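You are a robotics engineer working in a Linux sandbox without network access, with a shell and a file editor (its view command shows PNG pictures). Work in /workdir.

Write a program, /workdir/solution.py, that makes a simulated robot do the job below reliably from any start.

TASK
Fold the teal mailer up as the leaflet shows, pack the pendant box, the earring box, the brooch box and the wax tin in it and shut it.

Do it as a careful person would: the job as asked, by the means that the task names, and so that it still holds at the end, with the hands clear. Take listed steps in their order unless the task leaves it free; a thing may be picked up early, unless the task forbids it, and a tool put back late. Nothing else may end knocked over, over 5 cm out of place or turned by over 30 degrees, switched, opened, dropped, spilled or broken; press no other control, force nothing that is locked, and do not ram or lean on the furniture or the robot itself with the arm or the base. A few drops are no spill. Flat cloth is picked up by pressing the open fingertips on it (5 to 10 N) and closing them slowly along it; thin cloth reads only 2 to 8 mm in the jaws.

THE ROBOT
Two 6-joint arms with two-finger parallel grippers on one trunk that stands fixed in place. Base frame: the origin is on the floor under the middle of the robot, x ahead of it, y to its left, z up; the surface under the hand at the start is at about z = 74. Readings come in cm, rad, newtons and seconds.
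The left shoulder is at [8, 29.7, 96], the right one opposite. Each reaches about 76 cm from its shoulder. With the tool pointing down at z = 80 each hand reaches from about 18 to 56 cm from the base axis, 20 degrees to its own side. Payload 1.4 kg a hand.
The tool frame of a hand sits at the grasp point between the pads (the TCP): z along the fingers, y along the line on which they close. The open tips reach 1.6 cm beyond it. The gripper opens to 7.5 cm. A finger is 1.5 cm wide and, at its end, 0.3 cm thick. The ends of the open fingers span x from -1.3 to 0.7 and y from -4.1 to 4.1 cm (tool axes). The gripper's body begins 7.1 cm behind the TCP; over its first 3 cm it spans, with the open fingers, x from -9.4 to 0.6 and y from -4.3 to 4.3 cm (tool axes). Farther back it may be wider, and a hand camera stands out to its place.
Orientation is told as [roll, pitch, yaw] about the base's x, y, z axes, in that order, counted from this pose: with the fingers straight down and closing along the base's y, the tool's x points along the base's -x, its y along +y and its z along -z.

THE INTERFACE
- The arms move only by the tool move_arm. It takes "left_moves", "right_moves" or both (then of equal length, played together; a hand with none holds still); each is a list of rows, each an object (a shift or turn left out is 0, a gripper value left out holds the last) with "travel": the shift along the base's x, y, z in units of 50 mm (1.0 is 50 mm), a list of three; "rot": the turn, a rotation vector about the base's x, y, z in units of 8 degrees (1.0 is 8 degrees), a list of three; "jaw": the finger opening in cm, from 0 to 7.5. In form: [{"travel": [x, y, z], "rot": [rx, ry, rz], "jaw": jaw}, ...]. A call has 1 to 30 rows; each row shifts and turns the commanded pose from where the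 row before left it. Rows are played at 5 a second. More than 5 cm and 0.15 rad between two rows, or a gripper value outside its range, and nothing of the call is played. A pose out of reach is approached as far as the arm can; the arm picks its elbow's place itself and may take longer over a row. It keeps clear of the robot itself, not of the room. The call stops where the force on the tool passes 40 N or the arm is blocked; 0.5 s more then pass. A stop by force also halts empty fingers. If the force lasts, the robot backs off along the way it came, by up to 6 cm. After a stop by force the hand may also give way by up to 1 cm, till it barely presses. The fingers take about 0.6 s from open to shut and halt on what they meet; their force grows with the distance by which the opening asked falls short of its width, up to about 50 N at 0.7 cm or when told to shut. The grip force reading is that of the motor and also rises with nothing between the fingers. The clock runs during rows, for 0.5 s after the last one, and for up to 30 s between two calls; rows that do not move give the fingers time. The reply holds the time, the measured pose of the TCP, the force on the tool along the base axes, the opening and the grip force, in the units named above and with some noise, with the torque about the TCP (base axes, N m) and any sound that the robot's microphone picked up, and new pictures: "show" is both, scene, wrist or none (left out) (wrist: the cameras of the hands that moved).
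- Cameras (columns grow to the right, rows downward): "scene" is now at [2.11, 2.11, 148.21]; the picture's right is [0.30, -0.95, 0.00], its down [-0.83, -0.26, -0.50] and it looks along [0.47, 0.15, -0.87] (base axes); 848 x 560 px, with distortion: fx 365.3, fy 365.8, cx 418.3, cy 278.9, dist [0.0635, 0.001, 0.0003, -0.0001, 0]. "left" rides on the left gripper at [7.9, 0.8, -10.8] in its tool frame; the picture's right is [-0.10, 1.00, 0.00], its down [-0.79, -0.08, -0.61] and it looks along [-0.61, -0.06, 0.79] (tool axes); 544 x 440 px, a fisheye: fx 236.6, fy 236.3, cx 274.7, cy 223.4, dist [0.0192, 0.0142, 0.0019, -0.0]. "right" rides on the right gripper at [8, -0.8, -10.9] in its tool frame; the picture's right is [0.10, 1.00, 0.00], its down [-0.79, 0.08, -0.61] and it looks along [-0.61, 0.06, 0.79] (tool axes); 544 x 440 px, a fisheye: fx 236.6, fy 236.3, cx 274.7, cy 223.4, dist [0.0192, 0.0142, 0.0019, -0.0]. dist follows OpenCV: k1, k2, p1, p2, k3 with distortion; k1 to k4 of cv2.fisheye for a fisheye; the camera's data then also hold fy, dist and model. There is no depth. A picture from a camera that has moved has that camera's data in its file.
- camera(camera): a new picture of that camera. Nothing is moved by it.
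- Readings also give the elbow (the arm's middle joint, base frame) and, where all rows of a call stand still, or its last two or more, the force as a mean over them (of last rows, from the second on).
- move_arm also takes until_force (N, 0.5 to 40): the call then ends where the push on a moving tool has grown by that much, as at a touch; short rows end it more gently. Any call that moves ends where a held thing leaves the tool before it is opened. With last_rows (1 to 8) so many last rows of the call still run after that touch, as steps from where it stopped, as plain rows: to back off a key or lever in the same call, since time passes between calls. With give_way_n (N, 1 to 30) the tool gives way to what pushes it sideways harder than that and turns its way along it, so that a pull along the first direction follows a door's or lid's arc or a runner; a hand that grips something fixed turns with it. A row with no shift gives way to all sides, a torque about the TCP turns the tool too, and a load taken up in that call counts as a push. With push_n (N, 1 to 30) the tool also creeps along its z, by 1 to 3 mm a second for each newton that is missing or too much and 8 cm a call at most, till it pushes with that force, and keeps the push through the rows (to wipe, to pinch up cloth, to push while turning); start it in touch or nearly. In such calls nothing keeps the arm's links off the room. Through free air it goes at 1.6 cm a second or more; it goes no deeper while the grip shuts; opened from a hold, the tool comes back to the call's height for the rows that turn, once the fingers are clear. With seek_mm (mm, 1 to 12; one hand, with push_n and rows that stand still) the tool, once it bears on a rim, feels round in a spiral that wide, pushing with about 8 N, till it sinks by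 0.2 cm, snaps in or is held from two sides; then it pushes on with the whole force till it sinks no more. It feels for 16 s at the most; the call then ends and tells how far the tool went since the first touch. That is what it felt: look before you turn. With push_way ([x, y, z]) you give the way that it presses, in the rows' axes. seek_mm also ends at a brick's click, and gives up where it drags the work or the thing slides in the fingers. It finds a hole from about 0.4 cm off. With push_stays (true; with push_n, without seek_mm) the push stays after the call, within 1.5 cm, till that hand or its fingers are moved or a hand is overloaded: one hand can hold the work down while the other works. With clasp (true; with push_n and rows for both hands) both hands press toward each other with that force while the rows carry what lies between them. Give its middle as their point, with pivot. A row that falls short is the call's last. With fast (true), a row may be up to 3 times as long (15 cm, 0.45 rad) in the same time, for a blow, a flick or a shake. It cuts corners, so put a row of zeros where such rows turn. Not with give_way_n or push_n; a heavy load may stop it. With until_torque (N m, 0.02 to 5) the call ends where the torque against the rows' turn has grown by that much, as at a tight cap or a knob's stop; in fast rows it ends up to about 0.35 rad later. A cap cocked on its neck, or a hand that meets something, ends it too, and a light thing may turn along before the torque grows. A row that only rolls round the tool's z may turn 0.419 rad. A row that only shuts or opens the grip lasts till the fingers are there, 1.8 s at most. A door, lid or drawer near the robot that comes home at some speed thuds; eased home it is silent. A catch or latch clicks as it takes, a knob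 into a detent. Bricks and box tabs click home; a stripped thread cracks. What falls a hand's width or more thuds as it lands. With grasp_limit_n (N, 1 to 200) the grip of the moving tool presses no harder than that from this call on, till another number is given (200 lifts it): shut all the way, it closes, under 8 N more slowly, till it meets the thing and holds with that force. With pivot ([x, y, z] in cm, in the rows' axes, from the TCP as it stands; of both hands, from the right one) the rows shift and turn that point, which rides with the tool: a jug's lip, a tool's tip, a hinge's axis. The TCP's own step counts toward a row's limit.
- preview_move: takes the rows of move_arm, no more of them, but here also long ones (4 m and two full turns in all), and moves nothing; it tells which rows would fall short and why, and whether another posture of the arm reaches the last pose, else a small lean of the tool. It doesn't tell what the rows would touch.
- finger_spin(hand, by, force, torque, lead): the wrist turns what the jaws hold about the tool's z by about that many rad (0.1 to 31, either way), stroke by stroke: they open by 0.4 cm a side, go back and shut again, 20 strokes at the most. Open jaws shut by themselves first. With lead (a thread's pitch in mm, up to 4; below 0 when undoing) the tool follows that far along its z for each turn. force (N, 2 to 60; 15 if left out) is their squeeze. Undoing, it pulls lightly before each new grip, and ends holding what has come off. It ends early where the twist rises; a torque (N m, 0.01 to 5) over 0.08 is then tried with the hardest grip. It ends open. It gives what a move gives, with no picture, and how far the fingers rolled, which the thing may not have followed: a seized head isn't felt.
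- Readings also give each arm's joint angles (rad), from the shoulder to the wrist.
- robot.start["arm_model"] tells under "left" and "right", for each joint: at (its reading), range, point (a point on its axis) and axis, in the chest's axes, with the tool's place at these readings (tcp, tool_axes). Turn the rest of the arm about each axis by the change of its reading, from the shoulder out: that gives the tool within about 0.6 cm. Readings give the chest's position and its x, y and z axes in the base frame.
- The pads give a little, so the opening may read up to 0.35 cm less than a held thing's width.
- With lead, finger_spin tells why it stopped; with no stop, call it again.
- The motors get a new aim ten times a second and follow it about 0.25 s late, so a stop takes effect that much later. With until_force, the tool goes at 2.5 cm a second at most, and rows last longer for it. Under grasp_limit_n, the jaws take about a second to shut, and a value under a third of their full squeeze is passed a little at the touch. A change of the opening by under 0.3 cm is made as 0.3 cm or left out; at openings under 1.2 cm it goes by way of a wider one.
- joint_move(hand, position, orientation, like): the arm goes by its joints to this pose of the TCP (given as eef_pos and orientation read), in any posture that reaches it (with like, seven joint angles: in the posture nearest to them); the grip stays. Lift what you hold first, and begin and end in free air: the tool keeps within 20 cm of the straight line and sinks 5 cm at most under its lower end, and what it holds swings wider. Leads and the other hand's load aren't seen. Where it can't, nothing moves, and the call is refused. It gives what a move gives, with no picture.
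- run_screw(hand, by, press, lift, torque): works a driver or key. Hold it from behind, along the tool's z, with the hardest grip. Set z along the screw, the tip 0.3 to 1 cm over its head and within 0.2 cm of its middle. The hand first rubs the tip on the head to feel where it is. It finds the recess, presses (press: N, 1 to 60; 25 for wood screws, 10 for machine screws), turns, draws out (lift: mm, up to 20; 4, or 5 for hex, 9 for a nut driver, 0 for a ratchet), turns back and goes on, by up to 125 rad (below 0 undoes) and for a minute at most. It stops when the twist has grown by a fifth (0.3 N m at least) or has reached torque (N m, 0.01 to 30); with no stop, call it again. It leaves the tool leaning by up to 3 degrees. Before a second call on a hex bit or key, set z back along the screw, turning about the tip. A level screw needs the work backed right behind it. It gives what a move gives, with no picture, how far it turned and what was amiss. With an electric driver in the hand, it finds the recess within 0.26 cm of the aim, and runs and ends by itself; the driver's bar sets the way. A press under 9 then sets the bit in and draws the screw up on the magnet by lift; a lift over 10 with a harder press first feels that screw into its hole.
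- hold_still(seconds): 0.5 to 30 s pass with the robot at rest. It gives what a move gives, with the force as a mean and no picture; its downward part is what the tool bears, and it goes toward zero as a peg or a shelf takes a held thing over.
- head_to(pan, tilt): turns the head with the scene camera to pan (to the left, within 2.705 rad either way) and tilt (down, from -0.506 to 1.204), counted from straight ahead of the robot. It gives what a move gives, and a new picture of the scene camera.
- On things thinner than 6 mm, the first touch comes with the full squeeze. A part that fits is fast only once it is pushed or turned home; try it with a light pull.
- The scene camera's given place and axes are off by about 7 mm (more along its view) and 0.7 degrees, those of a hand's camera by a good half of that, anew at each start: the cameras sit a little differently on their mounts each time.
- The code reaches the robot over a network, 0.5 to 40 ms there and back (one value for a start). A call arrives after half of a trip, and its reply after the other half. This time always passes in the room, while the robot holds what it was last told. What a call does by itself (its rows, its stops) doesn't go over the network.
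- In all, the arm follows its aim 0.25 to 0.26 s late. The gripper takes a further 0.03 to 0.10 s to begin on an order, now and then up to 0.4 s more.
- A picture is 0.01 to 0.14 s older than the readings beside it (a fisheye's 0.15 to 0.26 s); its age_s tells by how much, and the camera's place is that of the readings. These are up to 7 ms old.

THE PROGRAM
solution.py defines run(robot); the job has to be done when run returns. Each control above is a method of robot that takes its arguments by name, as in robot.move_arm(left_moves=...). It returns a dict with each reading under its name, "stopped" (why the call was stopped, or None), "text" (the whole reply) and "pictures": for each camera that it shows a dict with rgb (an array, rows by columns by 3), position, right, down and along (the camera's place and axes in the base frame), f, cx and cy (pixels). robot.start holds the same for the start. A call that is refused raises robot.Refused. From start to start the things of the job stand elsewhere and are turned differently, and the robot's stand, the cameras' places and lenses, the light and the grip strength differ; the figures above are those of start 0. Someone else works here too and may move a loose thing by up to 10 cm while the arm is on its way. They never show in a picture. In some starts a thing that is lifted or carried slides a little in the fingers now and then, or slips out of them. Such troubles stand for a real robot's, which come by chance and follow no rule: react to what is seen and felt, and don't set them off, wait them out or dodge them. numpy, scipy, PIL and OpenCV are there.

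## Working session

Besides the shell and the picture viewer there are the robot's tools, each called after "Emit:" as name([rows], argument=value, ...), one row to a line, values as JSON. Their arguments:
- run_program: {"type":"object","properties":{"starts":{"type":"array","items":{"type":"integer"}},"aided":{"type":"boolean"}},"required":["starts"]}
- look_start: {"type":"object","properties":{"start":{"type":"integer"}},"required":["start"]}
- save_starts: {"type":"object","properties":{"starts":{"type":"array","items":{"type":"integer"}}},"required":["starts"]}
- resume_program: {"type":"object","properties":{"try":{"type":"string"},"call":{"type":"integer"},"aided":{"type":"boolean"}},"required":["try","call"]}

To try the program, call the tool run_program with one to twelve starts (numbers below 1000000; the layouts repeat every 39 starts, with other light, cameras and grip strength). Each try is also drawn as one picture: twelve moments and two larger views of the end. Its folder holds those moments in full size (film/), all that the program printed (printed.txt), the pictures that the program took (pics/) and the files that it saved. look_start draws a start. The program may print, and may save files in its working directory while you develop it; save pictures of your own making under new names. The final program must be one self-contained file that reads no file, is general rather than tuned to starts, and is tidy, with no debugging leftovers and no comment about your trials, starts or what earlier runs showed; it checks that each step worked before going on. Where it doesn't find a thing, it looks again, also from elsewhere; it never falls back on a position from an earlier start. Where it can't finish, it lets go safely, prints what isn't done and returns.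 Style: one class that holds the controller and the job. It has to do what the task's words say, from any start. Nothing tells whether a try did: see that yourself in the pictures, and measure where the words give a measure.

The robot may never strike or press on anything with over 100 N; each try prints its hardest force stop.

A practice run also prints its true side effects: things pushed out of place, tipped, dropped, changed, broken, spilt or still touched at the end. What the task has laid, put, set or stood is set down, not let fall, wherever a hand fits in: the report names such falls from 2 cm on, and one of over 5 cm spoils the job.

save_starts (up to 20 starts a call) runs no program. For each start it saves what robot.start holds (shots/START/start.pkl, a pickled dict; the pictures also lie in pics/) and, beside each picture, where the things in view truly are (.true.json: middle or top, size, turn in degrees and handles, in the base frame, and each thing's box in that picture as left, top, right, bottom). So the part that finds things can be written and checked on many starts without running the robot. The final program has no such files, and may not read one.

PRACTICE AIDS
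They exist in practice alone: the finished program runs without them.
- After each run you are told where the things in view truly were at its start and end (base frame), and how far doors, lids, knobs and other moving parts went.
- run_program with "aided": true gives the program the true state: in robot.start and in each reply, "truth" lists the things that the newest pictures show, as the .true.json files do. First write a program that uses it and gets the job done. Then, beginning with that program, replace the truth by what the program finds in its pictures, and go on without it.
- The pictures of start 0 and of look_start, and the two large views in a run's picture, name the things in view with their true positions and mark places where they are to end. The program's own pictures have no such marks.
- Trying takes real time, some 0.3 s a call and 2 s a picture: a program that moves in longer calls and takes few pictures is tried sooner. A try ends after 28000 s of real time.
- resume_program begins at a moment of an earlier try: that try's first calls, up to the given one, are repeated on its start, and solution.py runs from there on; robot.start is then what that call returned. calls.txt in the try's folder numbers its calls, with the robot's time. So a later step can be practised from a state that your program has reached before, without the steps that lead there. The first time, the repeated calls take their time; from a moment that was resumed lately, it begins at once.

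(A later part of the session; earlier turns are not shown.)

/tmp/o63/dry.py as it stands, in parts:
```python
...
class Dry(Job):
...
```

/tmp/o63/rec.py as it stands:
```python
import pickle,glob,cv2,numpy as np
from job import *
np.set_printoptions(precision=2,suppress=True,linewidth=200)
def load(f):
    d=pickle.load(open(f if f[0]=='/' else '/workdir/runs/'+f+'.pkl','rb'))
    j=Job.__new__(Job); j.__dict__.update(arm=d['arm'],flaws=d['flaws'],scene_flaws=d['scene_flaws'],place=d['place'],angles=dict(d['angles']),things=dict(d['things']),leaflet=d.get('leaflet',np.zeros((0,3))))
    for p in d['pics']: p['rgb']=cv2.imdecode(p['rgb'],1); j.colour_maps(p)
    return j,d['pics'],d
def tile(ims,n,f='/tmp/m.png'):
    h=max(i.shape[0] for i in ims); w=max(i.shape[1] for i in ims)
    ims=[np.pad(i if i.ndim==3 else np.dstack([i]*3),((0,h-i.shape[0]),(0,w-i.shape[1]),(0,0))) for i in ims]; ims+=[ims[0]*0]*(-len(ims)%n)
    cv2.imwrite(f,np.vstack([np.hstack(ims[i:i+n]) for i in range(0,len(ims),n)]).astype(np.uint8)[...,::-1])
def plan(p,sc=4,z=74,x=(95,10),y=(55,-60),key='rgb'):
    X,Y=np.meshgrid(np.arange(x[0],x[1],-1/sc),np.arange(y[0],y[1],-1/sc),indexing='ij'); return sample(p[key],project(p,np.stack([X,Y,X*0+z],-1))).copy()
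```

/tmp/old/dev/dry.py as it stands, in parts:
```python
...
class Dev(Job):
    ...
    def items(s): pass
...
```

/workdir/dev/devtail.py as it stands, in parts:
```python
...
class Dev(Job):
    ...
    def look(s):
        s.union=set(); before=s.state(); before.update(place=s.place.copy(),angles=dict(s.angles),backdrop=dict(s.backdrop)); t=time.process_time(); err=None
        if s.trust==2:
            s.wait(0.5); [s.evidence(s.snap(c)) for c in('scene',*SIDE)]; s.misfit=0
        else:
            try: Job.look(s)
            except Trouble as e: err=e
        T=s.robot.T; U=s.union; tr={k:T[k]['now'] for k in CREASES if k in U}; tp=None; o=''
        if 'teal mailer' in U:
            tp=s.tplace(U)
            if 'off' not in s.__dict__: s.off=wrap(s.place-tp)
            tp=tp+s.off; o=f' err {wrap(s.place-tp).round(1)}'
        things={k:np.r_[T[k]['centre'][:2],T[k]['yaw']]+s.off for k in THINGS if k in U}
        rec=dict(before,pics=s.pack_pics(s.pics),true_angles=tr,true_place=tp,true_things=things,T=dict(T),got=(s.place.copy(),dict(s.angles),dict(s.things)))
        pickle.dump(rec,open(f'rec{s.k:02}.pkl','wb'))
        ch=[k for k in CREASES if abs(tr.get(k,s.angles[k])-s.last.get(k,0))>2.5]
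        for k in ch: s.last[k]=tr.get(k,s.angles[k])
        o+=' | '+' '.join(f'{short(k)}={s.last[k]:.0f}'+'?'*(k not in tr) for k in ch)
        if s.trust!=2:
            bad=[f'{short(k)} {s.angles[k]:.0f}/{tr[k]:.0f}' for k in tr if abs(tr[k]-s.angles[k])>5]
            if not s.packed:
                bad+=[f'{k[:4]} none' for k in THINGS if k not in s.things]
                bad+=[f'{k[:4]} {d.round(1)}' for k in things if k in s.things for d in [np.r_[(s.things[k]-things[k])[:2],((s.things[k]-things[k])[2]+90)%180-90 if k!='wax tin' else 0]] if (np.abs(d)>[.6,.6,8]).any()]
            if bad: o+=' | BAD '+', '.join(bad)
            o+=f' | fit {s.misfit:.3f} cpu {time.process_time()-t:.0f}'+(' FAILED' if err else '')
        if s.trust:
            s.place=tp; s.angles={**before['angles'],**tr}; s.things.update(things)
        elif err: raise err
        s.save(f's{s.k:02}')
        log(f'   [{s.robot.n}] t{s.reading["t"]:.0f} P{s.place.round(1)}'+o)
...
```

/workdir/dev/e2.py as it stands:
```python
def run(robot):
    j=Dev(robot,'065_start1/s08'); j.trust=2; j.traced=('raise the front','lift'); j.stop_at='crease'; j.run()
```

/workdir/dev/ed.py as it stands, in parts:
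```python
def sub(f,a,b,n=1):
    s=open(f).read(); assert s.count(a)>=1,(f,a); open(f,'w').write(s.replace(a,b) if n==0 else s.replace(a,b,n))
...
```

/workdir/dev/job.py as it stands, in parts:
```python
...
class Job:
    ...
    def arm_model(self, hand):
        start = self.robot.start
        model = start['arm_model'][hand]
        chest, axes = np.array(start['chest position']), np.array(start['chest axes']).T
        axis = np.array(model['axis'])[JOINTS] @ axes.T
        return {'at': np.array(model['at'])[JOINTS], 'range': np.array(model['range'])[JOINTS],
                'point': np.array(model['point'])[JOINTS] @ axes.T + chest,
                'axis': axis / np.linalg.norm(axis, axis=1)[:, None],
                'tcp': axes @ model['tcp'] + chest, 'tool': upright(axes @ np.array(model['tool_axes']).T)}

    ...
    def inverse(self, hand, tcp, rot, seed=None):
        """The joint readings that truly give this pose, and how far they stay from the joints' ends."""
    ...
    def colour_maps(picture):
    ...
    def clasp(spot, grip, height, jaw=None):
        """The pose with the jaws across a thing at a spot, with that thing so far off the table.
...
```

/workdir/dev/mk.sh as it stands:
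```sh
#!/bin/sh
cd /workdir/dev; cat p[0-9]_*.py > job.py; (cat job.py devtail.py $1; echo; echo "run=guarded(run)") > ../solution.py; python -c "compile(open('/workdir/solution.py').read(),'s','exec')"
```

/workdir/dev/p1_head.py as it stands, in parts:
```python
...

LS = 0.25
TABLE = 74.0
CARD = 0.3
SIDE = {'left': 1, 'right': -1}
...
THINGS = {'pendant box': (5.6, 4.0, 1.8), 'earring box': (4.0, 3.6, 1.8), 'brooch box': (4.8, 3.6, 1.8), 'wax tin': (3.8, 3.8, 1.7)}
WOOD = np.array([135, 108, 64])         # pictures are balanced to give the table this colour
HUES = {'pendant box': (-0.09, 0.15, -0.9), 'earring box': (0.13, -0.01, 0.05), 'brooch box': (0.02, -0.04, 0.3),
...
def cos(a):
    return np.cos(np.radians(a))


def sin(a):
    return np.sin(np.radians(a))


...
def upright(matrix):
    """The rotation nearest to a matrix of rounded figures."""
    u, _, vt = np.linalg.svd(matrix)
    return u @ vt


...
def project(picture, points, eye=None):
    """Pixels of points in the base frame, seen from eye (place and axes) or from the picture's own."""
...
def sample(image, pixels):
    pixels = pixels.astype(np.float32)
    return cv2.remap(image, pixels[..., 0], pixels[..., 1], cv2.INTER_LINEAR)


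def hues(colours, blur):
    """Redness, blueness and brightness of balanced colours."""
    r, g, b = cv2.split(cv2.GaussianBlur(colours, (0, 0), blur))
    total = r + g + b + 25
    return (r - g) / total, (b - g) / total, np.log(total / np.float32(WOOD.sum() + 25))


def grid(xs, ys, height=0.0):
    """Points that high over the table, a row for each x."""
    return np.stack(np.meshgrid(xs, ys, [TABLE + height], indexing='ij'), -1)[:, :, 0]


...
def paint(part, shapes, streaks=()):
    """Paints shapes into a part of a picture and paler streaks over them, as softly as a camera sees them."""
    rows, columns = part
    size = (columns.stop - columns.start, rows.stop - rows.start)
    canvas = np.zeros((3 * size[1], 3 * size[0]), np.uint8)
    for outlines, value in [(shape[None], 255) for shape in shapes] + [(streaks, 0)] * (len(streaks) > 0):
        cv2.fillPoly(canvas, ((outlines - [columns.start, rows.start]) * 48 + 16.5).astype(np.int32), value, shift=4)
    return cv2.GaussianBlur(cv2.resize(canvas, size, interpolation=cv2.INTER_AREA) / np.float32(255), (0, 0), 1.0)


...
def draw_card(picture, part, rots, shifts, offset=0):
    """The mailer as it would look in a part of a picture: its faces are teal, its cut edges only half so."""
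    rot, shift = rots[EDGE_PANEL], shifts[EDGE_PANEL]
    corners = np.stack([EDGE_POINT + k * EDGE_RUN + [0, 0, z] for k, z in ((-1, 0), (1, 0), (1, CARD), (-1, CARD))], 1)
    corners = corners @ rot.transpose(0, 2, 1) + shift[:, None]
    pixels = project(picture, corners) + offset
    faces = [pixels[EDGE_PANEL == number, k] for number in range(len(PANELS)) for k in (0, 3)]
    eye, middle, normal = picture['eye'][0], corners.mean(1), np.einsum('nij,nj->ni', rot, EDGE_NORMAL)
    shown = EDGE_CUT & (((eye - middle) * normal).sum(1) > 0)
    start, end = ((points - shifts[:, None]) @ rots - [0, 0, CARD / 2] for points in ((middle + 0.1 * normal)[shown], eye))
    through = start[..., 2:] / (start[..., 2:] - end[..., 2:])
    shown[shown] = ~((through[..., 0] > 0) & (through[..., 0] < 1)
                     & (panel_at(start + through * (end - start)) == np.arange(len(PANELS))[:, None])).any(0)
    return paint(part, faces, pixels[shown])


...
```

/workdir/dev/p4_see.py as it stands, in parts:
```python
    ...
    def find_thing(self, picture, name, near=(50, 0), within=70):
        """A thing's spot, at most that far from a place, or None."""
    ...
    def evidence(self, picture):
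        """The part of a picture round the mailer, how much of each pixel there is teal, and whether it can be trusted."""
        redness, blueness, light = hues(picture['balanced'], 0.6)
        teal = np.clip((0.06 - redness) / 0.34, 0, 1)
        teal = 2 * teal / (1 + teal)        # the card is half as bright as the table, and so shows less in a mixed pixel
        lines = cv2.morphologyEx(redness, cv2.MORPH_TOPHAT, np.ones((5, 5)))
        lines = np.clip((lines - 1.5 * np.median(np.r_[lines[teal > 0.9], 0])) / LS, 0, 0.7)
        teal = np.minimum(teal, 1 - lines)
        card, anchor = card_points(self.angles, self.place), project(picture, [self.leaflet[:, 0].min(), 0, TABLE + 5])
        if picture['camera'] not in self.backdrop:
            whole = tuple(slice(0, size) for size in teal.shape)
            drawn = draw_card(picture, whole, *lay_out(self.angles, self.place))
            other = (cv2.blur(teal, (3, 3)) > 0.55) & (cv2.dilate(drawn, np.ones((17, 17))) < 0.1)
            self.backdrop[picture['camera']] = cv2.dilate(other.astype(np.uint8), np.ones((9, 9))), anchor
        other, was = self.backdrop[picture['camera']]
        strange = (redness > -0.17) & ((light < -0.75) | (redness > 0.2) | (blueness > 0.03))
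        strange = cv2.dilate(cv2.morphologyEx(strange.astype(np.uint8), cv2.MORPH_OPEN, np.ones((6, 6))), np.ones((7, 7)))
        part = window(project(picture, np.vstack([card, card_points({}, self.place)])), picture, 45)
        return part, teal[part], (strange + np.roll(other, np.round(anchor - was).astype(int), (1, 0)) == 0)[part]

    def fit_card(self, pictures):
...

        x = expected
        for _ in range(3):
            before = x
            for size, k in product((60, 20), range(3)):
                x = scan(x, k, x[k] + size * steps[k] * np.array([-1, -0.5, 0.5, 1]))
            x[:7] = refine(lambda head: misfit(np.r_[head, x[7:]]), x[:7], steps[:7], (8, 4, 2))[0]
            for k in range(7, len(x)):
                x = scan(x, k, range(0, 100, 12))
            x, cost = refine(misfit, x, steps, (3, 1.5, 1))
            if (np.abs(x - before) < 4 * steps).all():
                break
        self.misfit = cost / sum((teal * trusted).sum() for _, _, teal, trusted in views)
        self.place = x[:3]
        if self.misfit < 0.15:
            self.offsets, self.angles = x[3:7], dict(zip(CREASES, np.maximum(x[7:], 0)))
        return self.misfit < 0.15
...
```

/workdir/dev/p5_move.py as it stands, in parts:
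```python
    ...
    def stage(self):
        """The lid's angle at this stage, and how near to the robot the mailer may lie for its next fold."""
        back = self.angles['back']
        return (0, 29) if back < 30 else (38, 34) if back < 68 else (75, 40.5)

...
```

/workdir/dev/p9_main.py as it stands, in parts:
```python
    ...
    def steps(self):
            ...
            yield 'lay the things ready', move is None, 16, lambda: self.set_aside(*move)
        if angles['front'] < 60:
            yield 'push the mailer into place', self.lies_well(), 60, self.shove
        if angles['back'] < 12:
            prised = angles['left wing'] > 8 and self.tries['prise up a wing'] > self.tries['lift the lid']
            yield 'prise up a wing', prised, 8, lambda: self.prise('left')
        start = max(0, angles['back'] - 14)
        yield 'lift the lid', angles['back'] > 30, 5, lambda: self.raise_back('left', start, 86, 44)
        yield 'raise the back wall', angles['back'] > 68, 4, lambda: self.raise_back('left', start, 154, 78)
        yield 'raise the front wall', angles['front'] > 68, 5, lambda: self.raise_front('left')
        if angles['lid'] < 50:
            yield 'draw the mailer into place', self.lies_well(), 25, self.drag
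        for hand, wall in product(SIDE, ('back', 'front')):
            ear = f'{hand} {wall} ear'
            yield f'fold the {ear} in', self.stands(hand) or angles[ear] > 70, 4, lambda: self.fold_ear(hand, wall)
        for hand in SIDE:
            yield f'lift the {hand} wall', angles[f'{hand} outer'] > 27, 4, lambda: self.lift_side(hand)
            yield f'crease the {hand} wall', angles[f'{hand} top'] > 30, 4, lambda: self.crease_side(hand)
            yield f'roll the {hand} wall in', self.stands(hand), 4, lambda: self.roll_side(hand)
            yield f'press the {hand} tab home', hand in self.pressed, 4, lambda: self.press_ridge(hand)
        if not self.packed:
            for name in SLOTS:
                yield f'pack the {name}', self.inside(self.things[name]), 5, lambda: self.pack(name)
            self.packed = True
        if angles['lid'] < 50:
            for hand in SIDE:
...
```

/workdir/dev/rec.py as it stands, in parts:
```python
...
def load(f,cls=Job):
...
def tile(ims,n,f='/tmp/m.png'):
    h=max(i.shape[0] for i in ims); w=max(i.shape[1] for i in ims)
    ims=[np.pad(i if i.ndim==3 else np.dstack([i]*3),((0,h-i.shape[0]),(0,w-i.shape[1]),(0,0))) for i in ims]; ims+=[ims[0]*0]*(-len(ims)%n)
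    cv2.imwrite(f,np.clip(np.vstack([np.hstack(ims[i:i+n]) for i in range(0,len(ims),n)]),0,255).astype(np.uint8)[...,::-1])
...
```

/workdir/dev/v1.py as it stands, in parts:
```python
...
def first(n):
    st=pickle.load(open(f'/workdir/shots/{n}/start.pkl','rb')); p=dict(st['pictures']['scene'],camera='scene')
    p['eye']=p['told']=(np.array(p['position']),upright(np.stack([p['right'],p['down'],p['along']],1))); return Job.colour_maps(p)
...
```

```bash
cd /workdir/dev; python - <<'E'
from ed import *
sub('p4_see.py','/ LS, 0, 0.7)','/ 0.25, 0, 0.7)')
sub('p1_head.py','LS = 0.25\n','')
sub('p1_head.py','its faces are teal, its cut edges only half so.','its faces are teal, its cut edges are not.')
sub('p1_head.py','and paler streaks over them','and dark streaks over them')
sub('p4_see.py','range(0, 100, 12)','range(0, 100, 6)')
sub('p9_main.py',"angles['back'] > 68","angles['back'] > 62")
sub('p9_main.py',"angles['front'] > 68","angles['front'] > 62")
sub('p9_main.py',"angles[ear] > 70","angles[ear] > 68")
sub('p9_main.py',"angles[f'{hand} top'] > 30","angles[f'{hand} top'] + angles[f'{hand} inner'] > 40")
sub('p5_move.py',"if back < 68 else","if back < 62 else")
sub('devtail.py',"s.angles={**before['angles'],**tr}","s.angles={**(before['angles'] if s.trust==2 else s.angles),**tr}")
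E
./mk.sh e2.py
cat > vt.py <<'E'
import sys,os
os.environ['OMP_NUM_THREADS']=os.environ['OPENBLAS_NUM_THREADS']='1'
from vf import *
cv2.setNumThreads(1)
from multiprocessing import Pool
fs=[f[14:-4] for a in sys.argv[1:] for f in sorted(glob.glob('/workdir/runs/'+a+'.pkl'))]
def one(f):
    j,pics,d=load(f); j.place=d['true_place']; o=[]; t=time.process_time()
    for name in THINGS:
        tr=d['true_things'].get(name)
        for p in pics:
            s=j.find_thing(p,name)
            if s is None: o.append('   -   '); continue
            if tr is None: o.append('?'+str(s.round())); continue
            e=s-tr; o.append('%.1f/%3.0f'%(np.hypot(*e[:2]),0 if name=='wax tin' else (e[2]+90)%180-90))
        o.append('|')
    return f[:3]+f[-8:]+' '+' '.join(o)+' %.0fs'%(time.process_time()-t)
with Pool(2) as p:
    for o in p.imap(one,fs): print(o)
E
python vt.py '063_start33/rec[0123][03]' '066_start1/rec15' '065_start1/rec0[02]' '065_start10/rec[012][02]' '065_start34/rec[012]7' '063_start12/rec[012]5' 063_start12/rec00
```

```text
06333/rec00 0.1/ -1 2.5/-72 1.2/  5 | 0.2/  1 1.0/  2 0.7/  5 | 0.2/ -1 1.2/  0 29.6/ 11 | 0.2/  0 0.3/  0    -    | 1s
06333/rec03 0.1/ -1 2.3/-62 1.0/  4 | 0.3/  0 1.1/ -0 0.5/ -0 | 0.2/  0 1.3/  1 39.0/ 58 | 0.1/  0    -       -    | 1s
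06333/rec10 0.1/ -1 2.0/-67 1.0/  3 | 0.3/  1 0.8/  2 0.5/  2 | 0.2/  1 1.1/  1 38.6/ 55 | 0.1/  0    -       -    | 1s
06333/rec13 0.1/ -1 2.2/-64 1.2/  5 | 0.3/  1 1.2/  4 0.6/  1 | 0.2/ -0 1.4/  2 38.8/ 62 | 0.2/  0    -       -    | 1s
06333/rec20 0.0/ -1 2.2/-67 1.1/  5 | 0.2/  1 0.9/  1 0.6/  1 | 0.2/  0 1.2/  1 38.9/ 48 | 0.1/  0    -       -    | 1s
06333/rec23 0.1/  0 0.2/ -2 1.4/ -2 | 0.2/  1 1.0/  1 0.5/  1 | 0.2/  0 1.2/  2 40.0/-63 | 0.1/  0    -       -    | 1s
06333/rec30 0.1/  0 0.2/ -3 1.2/ -2 | 0.3/  1 1.0/  1 0.6/ -0 | 0.2/  0 3.6/ 21 38.7/ 60 | 0.2/  0    -       -    | 1s
06333/rec33 0.1/ -0 0.2/ -4 1.3/ -1 | 0.3/  1 1.0/  0 0.6/ -1 | 0.2/  1 1.2/  2 38.4/ 61 | 0.2/  0    -       -    | 1s
066t1/rec15 0.6/  3 0.7/ -2 1.3/ -1 | 0.6/  1 0.8/  2 0.4/  1 | 0.5/ -1 1.3/ -0 36.9/ 21 | 0.6/  0    -       -    | 1s
065t1/rec00 0.6/  1    -    1.4/  1 | 0.4/ -1 0.8/  1 0.2/  0 | 0.4/  1 1.3/  6 3.9/ 63 | 0.7/  0    -       -    | 1s
065t1/rec02 0.6/  3 0.7/ -2 1.2/ -1 | 0.5/  0 0.9/  1 0.3/ -0 | 0.5/  0 1.4/  1 18.8/-84 | 0.6/  0    -       -    | 1s
06510/rec00 0.4/  0    -    0.8/ -1 | 0.5/  0 0.6/ -1 0.1/ -0 | 0.4/ -0 0.7/ -1 0.3/ -1 | 0.2/  0 0.5/  0    -    | 1s
06510/rec02 0.4/ -0    -    0.7/  1 | 0.5/ -0 0.6/ -4 0.3/ -0 | 0.6/ -1 0.9/  3 16.0/ 29 | 0.2/  0 0.4/  0    -    | 1s
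06510/rec10 0.4/ -0    -    0.8/  2 | 0.6/ -1 0.7/  2 0.2/ -0 | 0.5/ -0 0.9/  1 12.9/ 50 | 0.3/  0 1.2/  0    -    | 1s
06510/rec12 0.4/ -0    -    0.8/  1 | 0.6/ -0 0.6/ -3 0.3/ -1 | 0.6/ -1 0.9/  0 14.2/-33 | 0.3/  0 0.9/  0    -    | 1s
06510/rec20 0.4/  0    -    0.8/  2 | 0.6/  0 0.7/ -2 0.2/  1 | 0.6/ -0 1.0/  2 57.1/-38 | 0.3/  0 0.9/  0    -    | 1s
06510/rec22 0.4/  0    -    0.7/  0 | 0.5/ -1 0.5/  0 0.2/  0 | 0.6/ -0 0.9/ -1 16.1/ 33 | 0.3/  0 0.7/  0    -    | 1s
06534/rec07 0.1/ -0 0.4/ -6 1.0/ -0 |    -       -       -    | 0.1/  2 3.1/  7    -    | 0.0/  0    -       -    | 1s
06534/rec17 0.1/ -0 0.4/ -7 0.6/  1 |    -    3.1/  2    -    | 0.2/  0 1.7/ 20    -    | 0.0/  0    -       -    | 1s
06534/rec27 0.2/ -0 0.4/ -6 0.7/ -2 |    -    3.0/  1    -    | 0.1/  1 10.0/ 85    -    | 0.0/  0    -       -    | 1s
06312/rec05 0.6/  1 0.6/ -0 2.6/  3 | 0.7/  0 1.0/  2 0.4/  0 | 0.7/ -3 0.8/ 13 3.2/ -3 | 0.6/  0    -       -    | 1s
06312/rec15 0.6/  1 0.7/ -0 2.4/  2 | 0.8/ -1 0.9/  4 0.4/ -0 | 0.7/ -1 0.9/ 12 3.3/ -3 | 0.5/  0    -       -    | 1s
06312/rec25 0.6/  1 0.6/ -0 2.3/  2 | 0.8/  0 1.2/ -0 0.4/  5 | 0.7/ -2 0.7/  9 3.1/ -1 | 0.6/  0    -       -    | 1s
06312/rec00 0.6/  2 0.7/  1 2.1/  3 | 0.5/  2 1.3/ -5 0.5/  7 | 0.7/ -1 50.8/ 68 2.1/-43 | 0.6/  0    -       -    | 1s
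```

```bash
cd /workdir/dev; python - <<'E'
from rec import *
ims=[]
for f in('065_start34/rec17','065_start10/rec20'):
    j,pics,d=load(f); print(d['true_things'],j.table, j.leaflet[::8,:2].T.round())
    ims+=[np.clip(pics[0]['balanced'],0,255),np.clip(pics[2]['balanced'],0,255)]
    for n,s in d['true_things'].items():
        px=project(pics[0],np.array([[[*s[:2],75.8]]])); print(n,px.ravel().round(),np.round([sample(h,px)[0,0] for h in hues(pics[0]['balanced'],1.5)],2))
    print(j.find_thing(pics[2],'brooch box'))
tile(ims,2)
E
```

```text
{'pendant box': array([ 38.34,  30.74, -90.98]), 'earring box': array([ 38.34, -40.66, -89.98]), 'brooch box': array([ 74.14, -16.96, 121.02]), 'wax tin': array([  48.24,   30.84, -172.98])} (np.float64(33.0), np.float64(-59.5), np.float64(59.5)) [[ 80.  80.  80.  80.  81.  81.  98.  98.  98.  98.]
 [-38. -30. -22. -14.  -6.   2.  10.  18.  26.  34.]]
pendant box [267. 301.] [-0.06  0.08 -0.56]
earring box [618. 296.] [ 0.19 -0.02 -0.47]
brooch box [484. 169.] [ 0.02 -0.04  0.24]
wax tin [274. 260.] [ 0.31 -0.06 -0.16]
None
{'pendant box': array([  52.54,   29.3 , -125.17]), 'earring box': array([ 37.54, -30.8 ,  89.83]), 'brooch box': array([ 47.54, -30.9 ,  89.83]), 'wax tin': array([ 44.04,  34.4 , 161.83])} (np.float64(18.0), np.float64(-45.5), np.float64(59.5)) [[ 92.  92.  68.  58.  58.  58.  57.  57.  71.  92.]
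 [-38. -30. -22. -14.  -6.   2.  10.  18.  26.  34.]]
pendant box [288. 238.] [-0.03  0.07 -0.51]
earring box [588. 304.] [ 0.12 -0.    0.14]
brooch box [579. 260.] [ 0.02 -0.03  0.39]
wax tin [255. 273.] [ 0.31 -0.08 -0.29]
[61.89 24.37 51.39]
```

View /tmp/m.png

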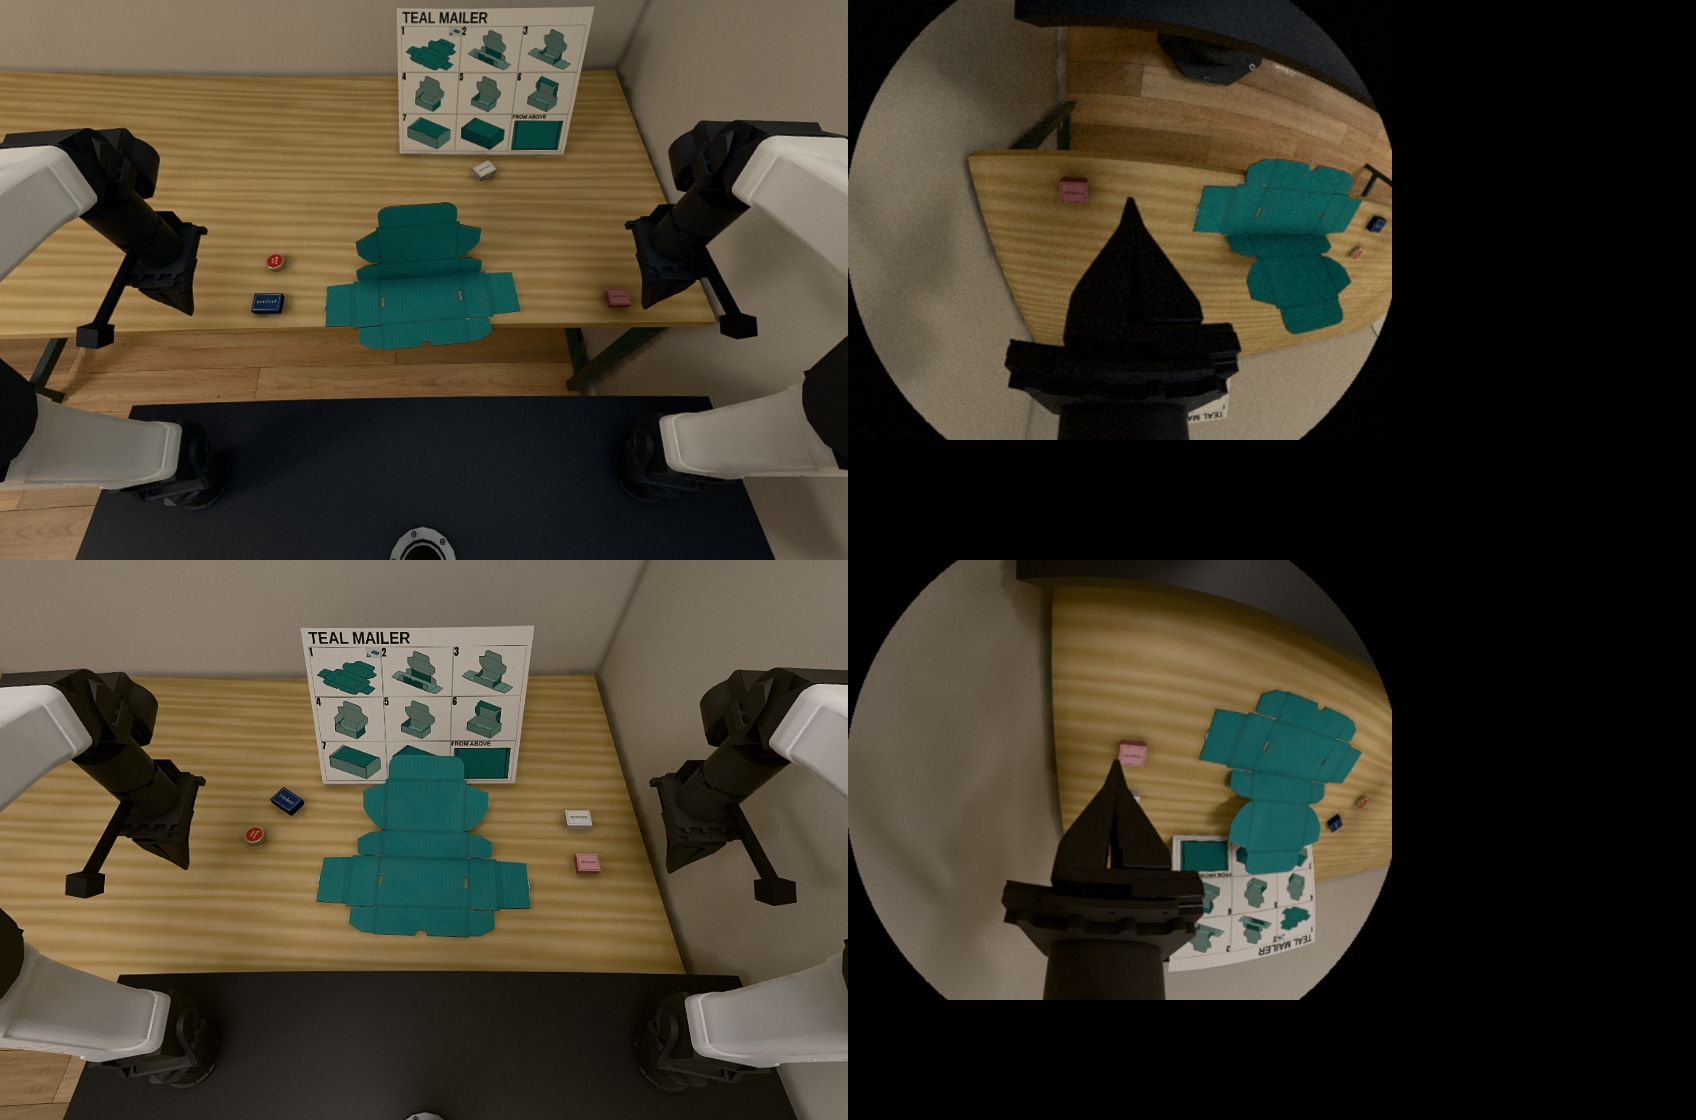

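```bash
cd /workdir/dev; cat dry.py | head -70; cat alldry.py; ls ../shots | wc -l; ls ../shots | tr '\n' ' '; ls ../runs/*/pick*.pkl | wc -l
```

```text
# offline dry run of the whole job on a layout:  python dry.py N [fine]
import sys,pickle,time,traceback,numpy as np
sys.path.insert(0,'/workdir/dev')
import geo; from geo import *
import job, sheet
class Dry(Job):
    fine=False; verbose=True; drift=0
    def __init__(s,n=None):
        Job.__init__(s,FR); s.reading=dict(s.reading); s.jaw={h:0 for h in SIDE}; s.robot=s; s.start=FR.start; s.worst={}; s.rows=0; s.rng=np.random.default_rng(n); s.lines=[]; s.troubles=0
        s.table=(15,-48,59); s.leaflet=np.array([(85,y,74) for y in range(-37,38)],float); s.place=BENCH.copy()
        if n is not None:
            s.table,s.leaflet,s.place,s.things=pickle.load(open('/workdir/dev/layouts.pkl','rb'))[n]
    def note(s,key,v,lim):
        if v<lim and v<s.worst.get(key,(9,))[0]:
            fr=[f for f in traceback.extract_stack() if f.filename.endswith('job.py') and f.name not in('play','stroke','travel','reach','follow','sweep','run','attempt','<lambda>')]
            s.worst[key]=(v,f'{fr[-1].name[:8]}:{fr[-1].lineno}' if fr else '')
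    def play(s,paths,**o):
        geo.J.place=s.place; n=max(len(p) for p in paths.values()); poses=fold(s.angles); cache={}; s.rows+=n+2.5; s.mover=next(iter(paths))
        if 'grasp_limit_n' in o: s.gripping[s.mover]=o['grasp_limit_n']<200
        for k in range(n):
            for h,p in paths.items():
                q,jaw,s.push[h]=p[min(k,len(p)-1)]; s.joints[h]=q; s.jaw[h]=s.jaw[h] if jaw is None else jaw
                t,R,pts,axes=s.forward(h,q); pu=s.push[h]; t,R=s.forward(h,q+(np.cross(axes,t-pts)@pu[:3]+axes@pu[3:])/STIFFNESS)[:2]
                if np.linalg.norm(t-s.aim[h][0])>4.9 or np.linalg.norm(turn_between(s.aim[h][1],R))>.149: s.note('ROW '+h,-1,0)
                s.aim[h]=(t,R); r=s.arm[h]['range']; s.note(h[0]+' spare*10',10*min((q-r[:,0]).min(),(r[:,1]-q).min()),s.__dict__.get('spare_lim',.3))
            if not s.fine or k%max(1,n//6) and k!=n-1: continue
            D={}
            for h in SIDE:
                if h in paths or h not in cache: cache[h]=parts(h,(*s.true_pose(h,s.joints[h]),s.jaw[h]))[0]
                D[h]=cache[h]
            t={b:cKDTree(v) for b,v in D['right'].items()}
            c=min((t[b].query(D['left'][a][::3],distance_upper_bound=4)[0].min(),a,b) for a in D['left'] for b in t); s.note(f'LR {c[1]}/{c[2]}',c[0],2.0)
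            held=s.__dict__.get('held'); ob=cKDTree(s.obstacles(held)); s.D=D
            for h in paths:
                for p in('fA','fB','body','cam','wrist','fore'):
                    X=D[h][p]; nm=p if p not in('fA','fB') else 'fing'
                    if nm!='fing': s.note(f'{h[0]} {p}/table',X[:,2].min()-TABLE,1.0)
                    s.note(f'{h[0]} {nm}/plate',plate(X),1.5); s.note(f'{h[0]} {nm}/obst',ob.query(X[::2],distance_upper_bound=3)[0].min(),.5 if nm=='fing' else 1.5)
                    if s.fine>1 or nm!='fing':
                        for pn in PANELS:
                            if pn!='floor' and (abs(poses[pn][0][2,2])<.95 or nm!='fing'): s.note(f'{h[0]} {nm}/{pn}',panel_d(X[::2],pn,poses).min(),.2 if nm=='fing' else .5)
        for h in SIDE:
            t,R=s.forward(h,s.joints[h])[:2]; s.reading[h+'_eef_pos']=t; s.reading[h+'_orientation']=Rotation.from_matrix(R@DOWN).as_euler('xyz'); s.reading[h+'_joint angles']=np.insert(s.joints[h],2,0)
            s.reading[h+'_finger_gap']=s.jaw[h] if not s.gripping[h] else s.__dict__.get('width',6.1); s.reading[h+'_force']=-1.3*s.push[h][:3]
    def pick(s,h,name,grip): s.width=s.span(name,grip[0]); s.held=name; s.info+=f' {h[0]} {name[:4]} {s.things[name].round()} g{np.round(grip)}'; return Job.pick(s,h,name,grip)
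    def set_down(s,h,name,spot,*a): s.info+=f' -> {spot.round()}'; Job.set_down(s,h,name,spot,*a); s.width=6.1
    def find_thing(s,p,name,*a): return s.things[name].copy()
    def wait(s,t): s.rows+=5*t
    def snap(s,*a): pass
    def look(s):
        if s.drift and s.__dict__.get('what','').split()[0] not in('draw','push','bring','lay','pack'): s.place=s.place+s.rng.normal(size=3)*[.6,.6,1.5]*s.drift
    def attempt(s,what,action):
        s.worst={}; s.info=''; s.what=what; s.held=None; t=time.process_time()
        def act():
            try: action()
            except Trouble as e: s.info+=f' TROUBLE {e} '+' > '.join(f'{x.name}:{x.lineno}' for x in traceback.extract_tb(e.__traceback__)[2:4]); s.troubles+=1
        Job.attempt(s,what,act); t=time.process_time()-t
        l=f"{what}{s.info} {s.place.round(1) if 'mailer' in what else ''}"+(f' cpu {t:.0f}' if t>8 and not s.fine else '')+' '.join(f' {a} {v[0]:.1f}@{v[1]};' for a,v in s.worst.items())
        s.lines.append((l,bool(s.worst) or 'TROUBLE' in l or ' cpu ' in l))
        if s.verbose: print(l)
    def draw(s,f='/tmp/m.png'): cv2.imwrite(f,view(s.D,s.angles)[...,::-1])
if __name__=='__main__':
    j=Dry(int(sys.argv[1])); j.fine=int(sys.argv[2]) if len(sys.argv)>2 else 0; j.park('left'); j.park('right'); j.run(); print('sim s',j.rows/5)
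import os; os.environ['OMP_NUM_THREADS']=os.environ['OPENBLAS_NUM_THREADS']='1'
from dry import *
import io,contextlib,multiprocessing as mp
FINE=int(sys.argv[1]); STOP=sys.argv[2]
def one(n):
    j=Dry(n); j.verbose=False; j.fine=FINE; f=io.StringIO(); att=j.attempt
    def attempt(what,action):
        if STOP in what: raise Trouble('stop here')
        att(what,action)
    j.attempt=attempt
    with contextlib.redirect_stdout(f):
        try: j.park('left'); j.park('right'); j.run()
        except Exception as e: print('CRASH',traceback.format_exc()[-400:])
    open(f'/tmp/dry{n}.txt','w').write('\n'.join(l for l,_ in j.lines))
    end=f.getvalue().strip(); T=j.tries; seen=[]
    for l,b in j.lines:
        if b and l not in seen: seen.append(l)
    return f"{n}: aside {T['lay the things ready']} push {T['push the mailer into place']} {'' if 'stop here' in end or 'is folded' in end else end}"+''.join('\n    '+l[:200] for l in seen[:4])
if __name__=='__main__':
    with mp.Pool(2) as p:
        for r in p.imap(one,[int(a) for a in sys.argv[3:]] or range(39)): print(r,flush=True)
39
0 1 10 11 12 13 14 15 16 17 18 19 2 20 21 22 23 24 25 26 27 28 29 3 30 31 32 33 34 35 36 37 38 4 5 6 7 8 9 37
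```

```bash
cd /workdir/dev; cat > far.py <<'E'
from dry import *
L=pickle.load(open('layouts.pkl','rb'))
print('edges',sorted(round(L[n][0][0]) for n in range(39)))
for n in range(39):
    j=Dry(n)
    for name,spot in j.things.items():
        d=min(np.hypot(*(spot[:2]-j.arm[h]['point'][0][:2])) for h in SIDE)
        if d<58: continue
        o=[]
        for before in (0,.7,1.3):
            best=(-1,)
            for h in SIDE:
                for turn,tw,pitch in product((0,90,180,270) if name!='wax tin' else range(0,360,20),(0,-10,10,-20,20),(38,44,49)):
                    e=[]
                    for z in (0,3):
                        p=j.clasp(spot,(turn+tw,pitch,before),z)
                        if np.linalg.norm(p[0]-20*p[1][:,2]-j.arm[h]['point'][1])>61: e=[-1]; break
                        q,sp=j.inverse(h,*p[:2]); e.append(q[2] if sp>0.02 else -1)
                    best=max(best,(round(min(e),2),h[0],turn,tw,pitch))
            o.append(best)
        print(n,name,spot.round(),round(d),o)
E
python far.py
cat > hs.py <<'E'
from rec import *
import json,os
S=[]
def add(p,things,tag):
    H=hues(p['balanced'],1.0)
    for n,s in things.items():
        g=grid(s[0]+np.array([-.8,0,.8]),s[1]+np.array([-.8,0,.8]),1.8); px=project(p,g)
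        ring=np.array([[[s[0]+5*cos(a),s[1]+5*sin(a),74] for a in range(0,360,20)]]); pr=project(p,ring)
        if px.min()<5 or px[...,0].max()>p['rgb'].shape[1]-5 or px[...,1].max()>p['rgb'].shape[0]-5: continue
        S.append((n,tag,[sample(h,px).mean() for h in H],[np.median(sample(h,pr)) for h in H]))
for f in sorted(glob.glob('/workdir/runs/06*/rec*.pkl'))[::3]:
    d=pickle.load(open(f,'rb')); p=d['pics'][0]; p['rgb']=cv2.imdecode(p['rgb'],1); Job.colour_maps(p); add(p,d['true_things'],'rec')
for f in sorted(glob.glob('/workdir/runs/06*/pick*.pkl')):
    d=pickle.load(open(f,'rb')); p=d['pics'][0]; p['rgb']=cv2.imdecode(p['rgb'],1); Job.colour_maps(p)
    if d['got'] is not None: add(p,{d['name']:d['got']},'pick')
for n in range(39):
    st=pickle.load(open(f'/workdir/shots/{n}/start.pkl','rb')); p=dict(st['pictures']['scene']); p['eye']=(np.array(p['position']),upright(np.stack([p['right'],p['down'],p['along']],1))); Job.colour_maps(p)
    T=json.load(open(glob.glob(f'/workdir/shots/{n}/pics/*scene.true.json')[0])); T=T if isinstance(T,list) else T['things']
    add(p,{t['name']:t['centre'] for t in T if t['name'] in THINGS},'shot')
pickle.dump(S,open('/tmp/S.pkl','wb'))
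im=np.full((700,1500,3),255,np.uint8); col={'pendant box':(0,0,255),'earring box':(255,0,200),'brooch box':(0,150,0),'wax tin':(255,0,0)}
for n,tag,h,r in S:
    for pt,c in ((h,col[n]),(r,(150,120,0))):
        for x,y in ((300+900*pt[0],350-1300*pt[1]),(1100+900*pt[0],200-250*pt[2])):
            cv2.circle(im,(int(x),int(y)),4 if tag=='pick' else 2,c,1 if tag!='rec' else -1)
for v in np.arange(-.3,.51,.1): [cv2.putText(im,'%.1f'%v,(int(o+900*v)-10,690),0,.4,(0,0,0)) for o in(300,1100)]
for v in np.arange(-.2,.21,.05): cv2.putText(im,'%.2f'%v,(2,int(350-1300*v)),0,.4,(0,0,0))
for v in np.arange(-1.5,.6,.5): cv2.putText(im,'%.1f'%v,(790,int(200-250*v)),0,.4,(0,0,0))
cv2.imwrite('/tmp/m.png',im[...,::-1])
E
python hs.py
```

```text
edges [18, 18, 18, 18, 18, 18, 18, 18, 18, 18, 18, 18, 18, 19, 19, 20, 22, 23, 24, 24, 24, 24, 24, 24, 24, 24, 24, 24, 24, 25, 27, 27, 29, 29, 32, 32, 33, 33, 34]
1 pendant box [  68.   24. -159.] 62 [(np.float64(1.34), 'l', 180, -20, 49), (np.float64(1.39), 'l', 180, -20, 49), (np.float64(1.43), 'l', 180, -20, 49)]
2 earring box [ 70. -22.  92.] 64 [(np.float64(1.17), 'r', 270, 10, 49), (np.float64(1.23), 'r', 270, 10, 49), (np.float64(1.28), 'r', 270, 10, 49)]
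2 brooch box [ 65. -32.  67.] 59 [(np.float64(1.56), 'r', 270, 20, 49), (np.float64(1.61), 'r', 270, 20, 49), (np.float64(1.64), 'r', 270, 20, 49)]
2 wax tin [ 69.  12. -89.] 66 [(np.float64(1.02), 'l', 80, -10, 49), (np.float64(1.09), 'l', 80, -10, 49), (np.float64(1.15), 'l', 80, -10, 49)]
3 earring box [ 66. -14.  60.] 62 [(np.float64(1.25), 'r', 270, 20, 49), (np.float64(1.3), 'r', 270, 20, 49), (np.float64(1.34), 'r', 270, 20, 49)]
4 earring box [ 69. -25. 102.] 63 [(np.float64(1.27), 'r', 270, -10, 49), (np.float64(1.32), 'r', 270, -10, 49), (np.float64(1.36), 'r', 270, 0, 49)]
4 wax tin [ 72.  10. -78.] 69 [(np.float64(0.5), 'l', 80, -20, 49), (np.float64(0.66), 'l', 80, -20, 49), (np.float64(0.76), 'l', 80, -20, 49)]
5 earring box [  67.  -19. -125.] 62 [(np.float64(1.24), 'r', 180, -20, 49), (np.float64(1.29), 'r', 180, -20, 49), (np.float64(1.33), 'r', 180, -20, 49)]
9 pendant box [ 65.  30. -77.] 59 [(np.float64(1.56), 'l', 90, -10, 49), (np.float64(1.6), 'l', 90, -10, 49), (np.float64(1.64), 'l', 90, -10, 49)]
9 earring box [ 66. -26.  30.] 60 [(np.float64(1.48), 'r', 0, -20, 49), (np.float64(1.52), 'r', 0, -20, 49), (np.float64(1.56), 'r', 0, -20, 49)]
9 brooch box [ 72. -19. 141.] 67 [(np.float64(0.76), 'r', 270, -20, 49), (np.float64(0.85), 'r', 270, -20, 49), (np.float64(0.91), 'r', 270, -20, 49)]
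9 wax tin [ 68.  13. 110.] 64 [(np.float64(1.14), 'l', 260, -20, 49), (np.float64(1.2), 'l', 260, -20, 49), (np.float64(1.25), 'l', 260, -20, 49)]
12 brooch box [72. 19. 63.] 67 [(np.float64(0.92), 'l', 270, 20, 49), (np.float64(0.99), 'l', 270, 20, 49), (np.float64(1.06), 'l', 270, 20, 49)]
15 earring box [ 64. -27. -37.] 58 [(np.float64(1.51), 'r', 0, 20, 49), (np.float64(1.55), 'r', 0, 20, 49), (np.float64(1.59), 'r', 0, 20, 49)]
18 earring box [  70.  -16. -169.] 65 [(np.float64(1.08), 'r', 180, 0, 49), (np.float64(1.15), 'r', 180, 0, 49), (np.float64(1.2), 'r', 180, 0, 49)]
18 brooch box [ 72. -34.   2.] 67 [(np.float64(0.92), 'r', 0, -10, 49), (np.float64(0.99), 'r', 0, 0, 49), (np.float64(1.05), 'r', 0, 0, 49)]
18 wax tin [65. 15. 79.] 61 [(np.float64(1.4), 'l', 280, -10, 49), (np.float64(1.44), 'l', 280, -10, 49), (np.float64(1.48), 'l', 280, -10, 49)]
25 brooch box [ 65. -35.  82.] 59 [(np.float64(1.52), 'r', 270, 0, 49), (np.float64(1.57), 'r', 270, 0, 49), (np.float64(1.6), 'r', 270, 10, 49)]
25 wax tin [  64.   15. -159.] 59 [(np.float64(1.52), 'l', 160, -10, 49), (np.float64(1.56), 'l', 160, -10, 49), (np.float64(1.6), 'l', 160, -10, 49)]
26 brooch box [ 64. -20. -76.] 58 [(np.float64(1.58), 'r', 90, 0, 49), (np.float64(1.62), 'r', 90, 0, 49), (np.float64(1.65), 'r', 90, 0, 49)]
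27 earring box [ 64. -20.  28.] 59 [(np.float64(1.52), 'r', 0, -20, 49), (np.float64(1.57), 'r', 0, -20, 49), (np.float64(1.6), 'r', 0, -20, 49)]
29 wax tin [ 62.  14. -52.] 58 [(np.float64(1.58), 'l', 60, -20, 49), (np.float64(1.63), 'l', 60, -20, 49), (np.float64(1.66), 'l', 60, -20, 49)]
34 pendant box [  58.    4. -121.] 58 [(np.float64(1.6), 'l', 90, 10, 49), (np.float64(1.64), 'l', 90, 10, 49), (np.float64(1.68), 'l', 90, 10, 49)]
34 earring box [ 69. -39.  33.] 64 [(np.float64(1.09), 'r', 0, -20, 49), (np.float64(1.15), 'r', 0, -20, 49), (np.float64(1.2), 'r', 0, -20, 49)]
34 brooch box [ 74. -17. 121.] 69 [(np.float64(0.5), 'r', 270, -20, 49), (np.float64(0.66), 'r', 270, -20, 49), (np.float64(0.76), 'r', 270, -20, 49)]
37 wax tin [ 73.  15. -33.] 68 [(np.float64(0.68), 'l', 40, -20, 49), (np.float64(0.79), 'l', 40, -20, 49), (np.float64(0.87), 'l', 40, -20, 49)]Traceback (most recent call last):
  File "/workdir/dev/hs.py", line 12, in <module>
    d=pickle.load(open(f,'rb')); p=d['pics'][0]; p['rgb']=cv2.imdecode(p['rgb'],1); Job.colour_maps(p); add(p,d['true_things'],'rec')
                                                                                                              ~^^^^^^^^^^^^^^^
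KeyError: 'true_things'
```

View /tmp/m.png

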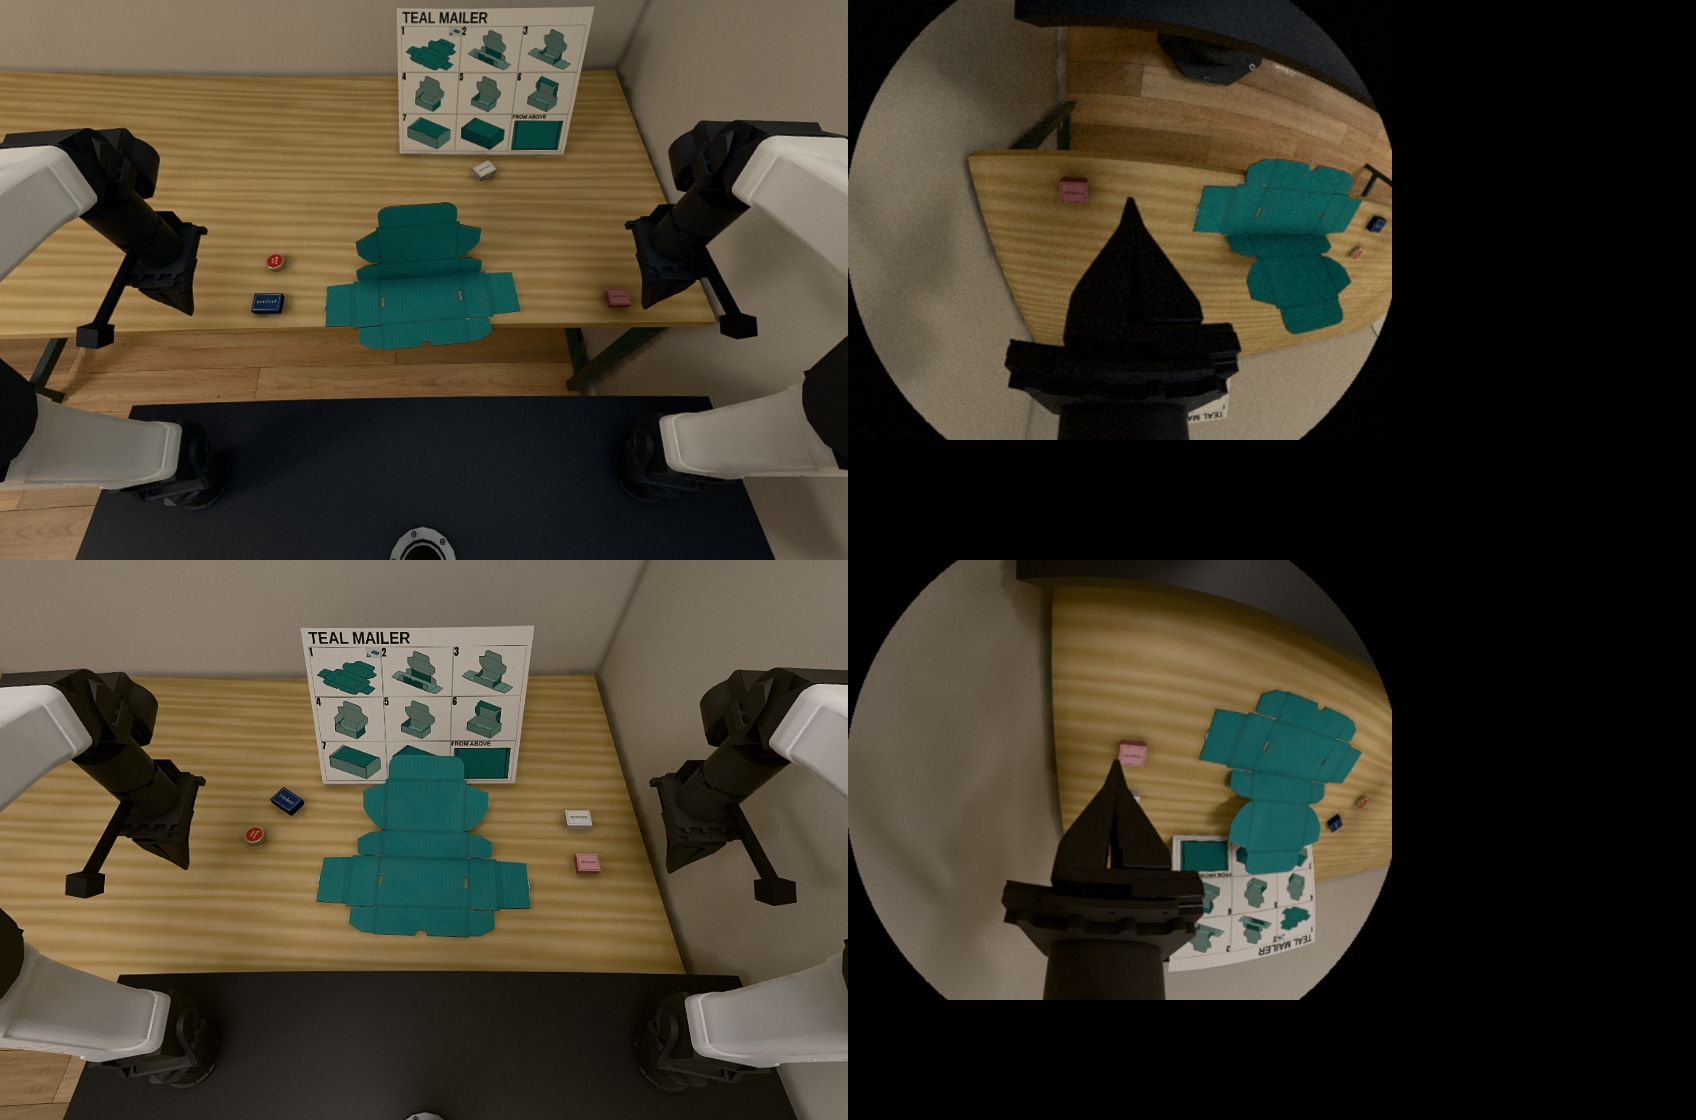

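```bash
cd /workdir/dev; sed -i 's#runs/06\*/rec#runs/06[3-9]*/rec#; s#runs/06\*/pick#runs/06[3-9]*/pick#' hs.py; python hs.py
```

```text
(no output)
```

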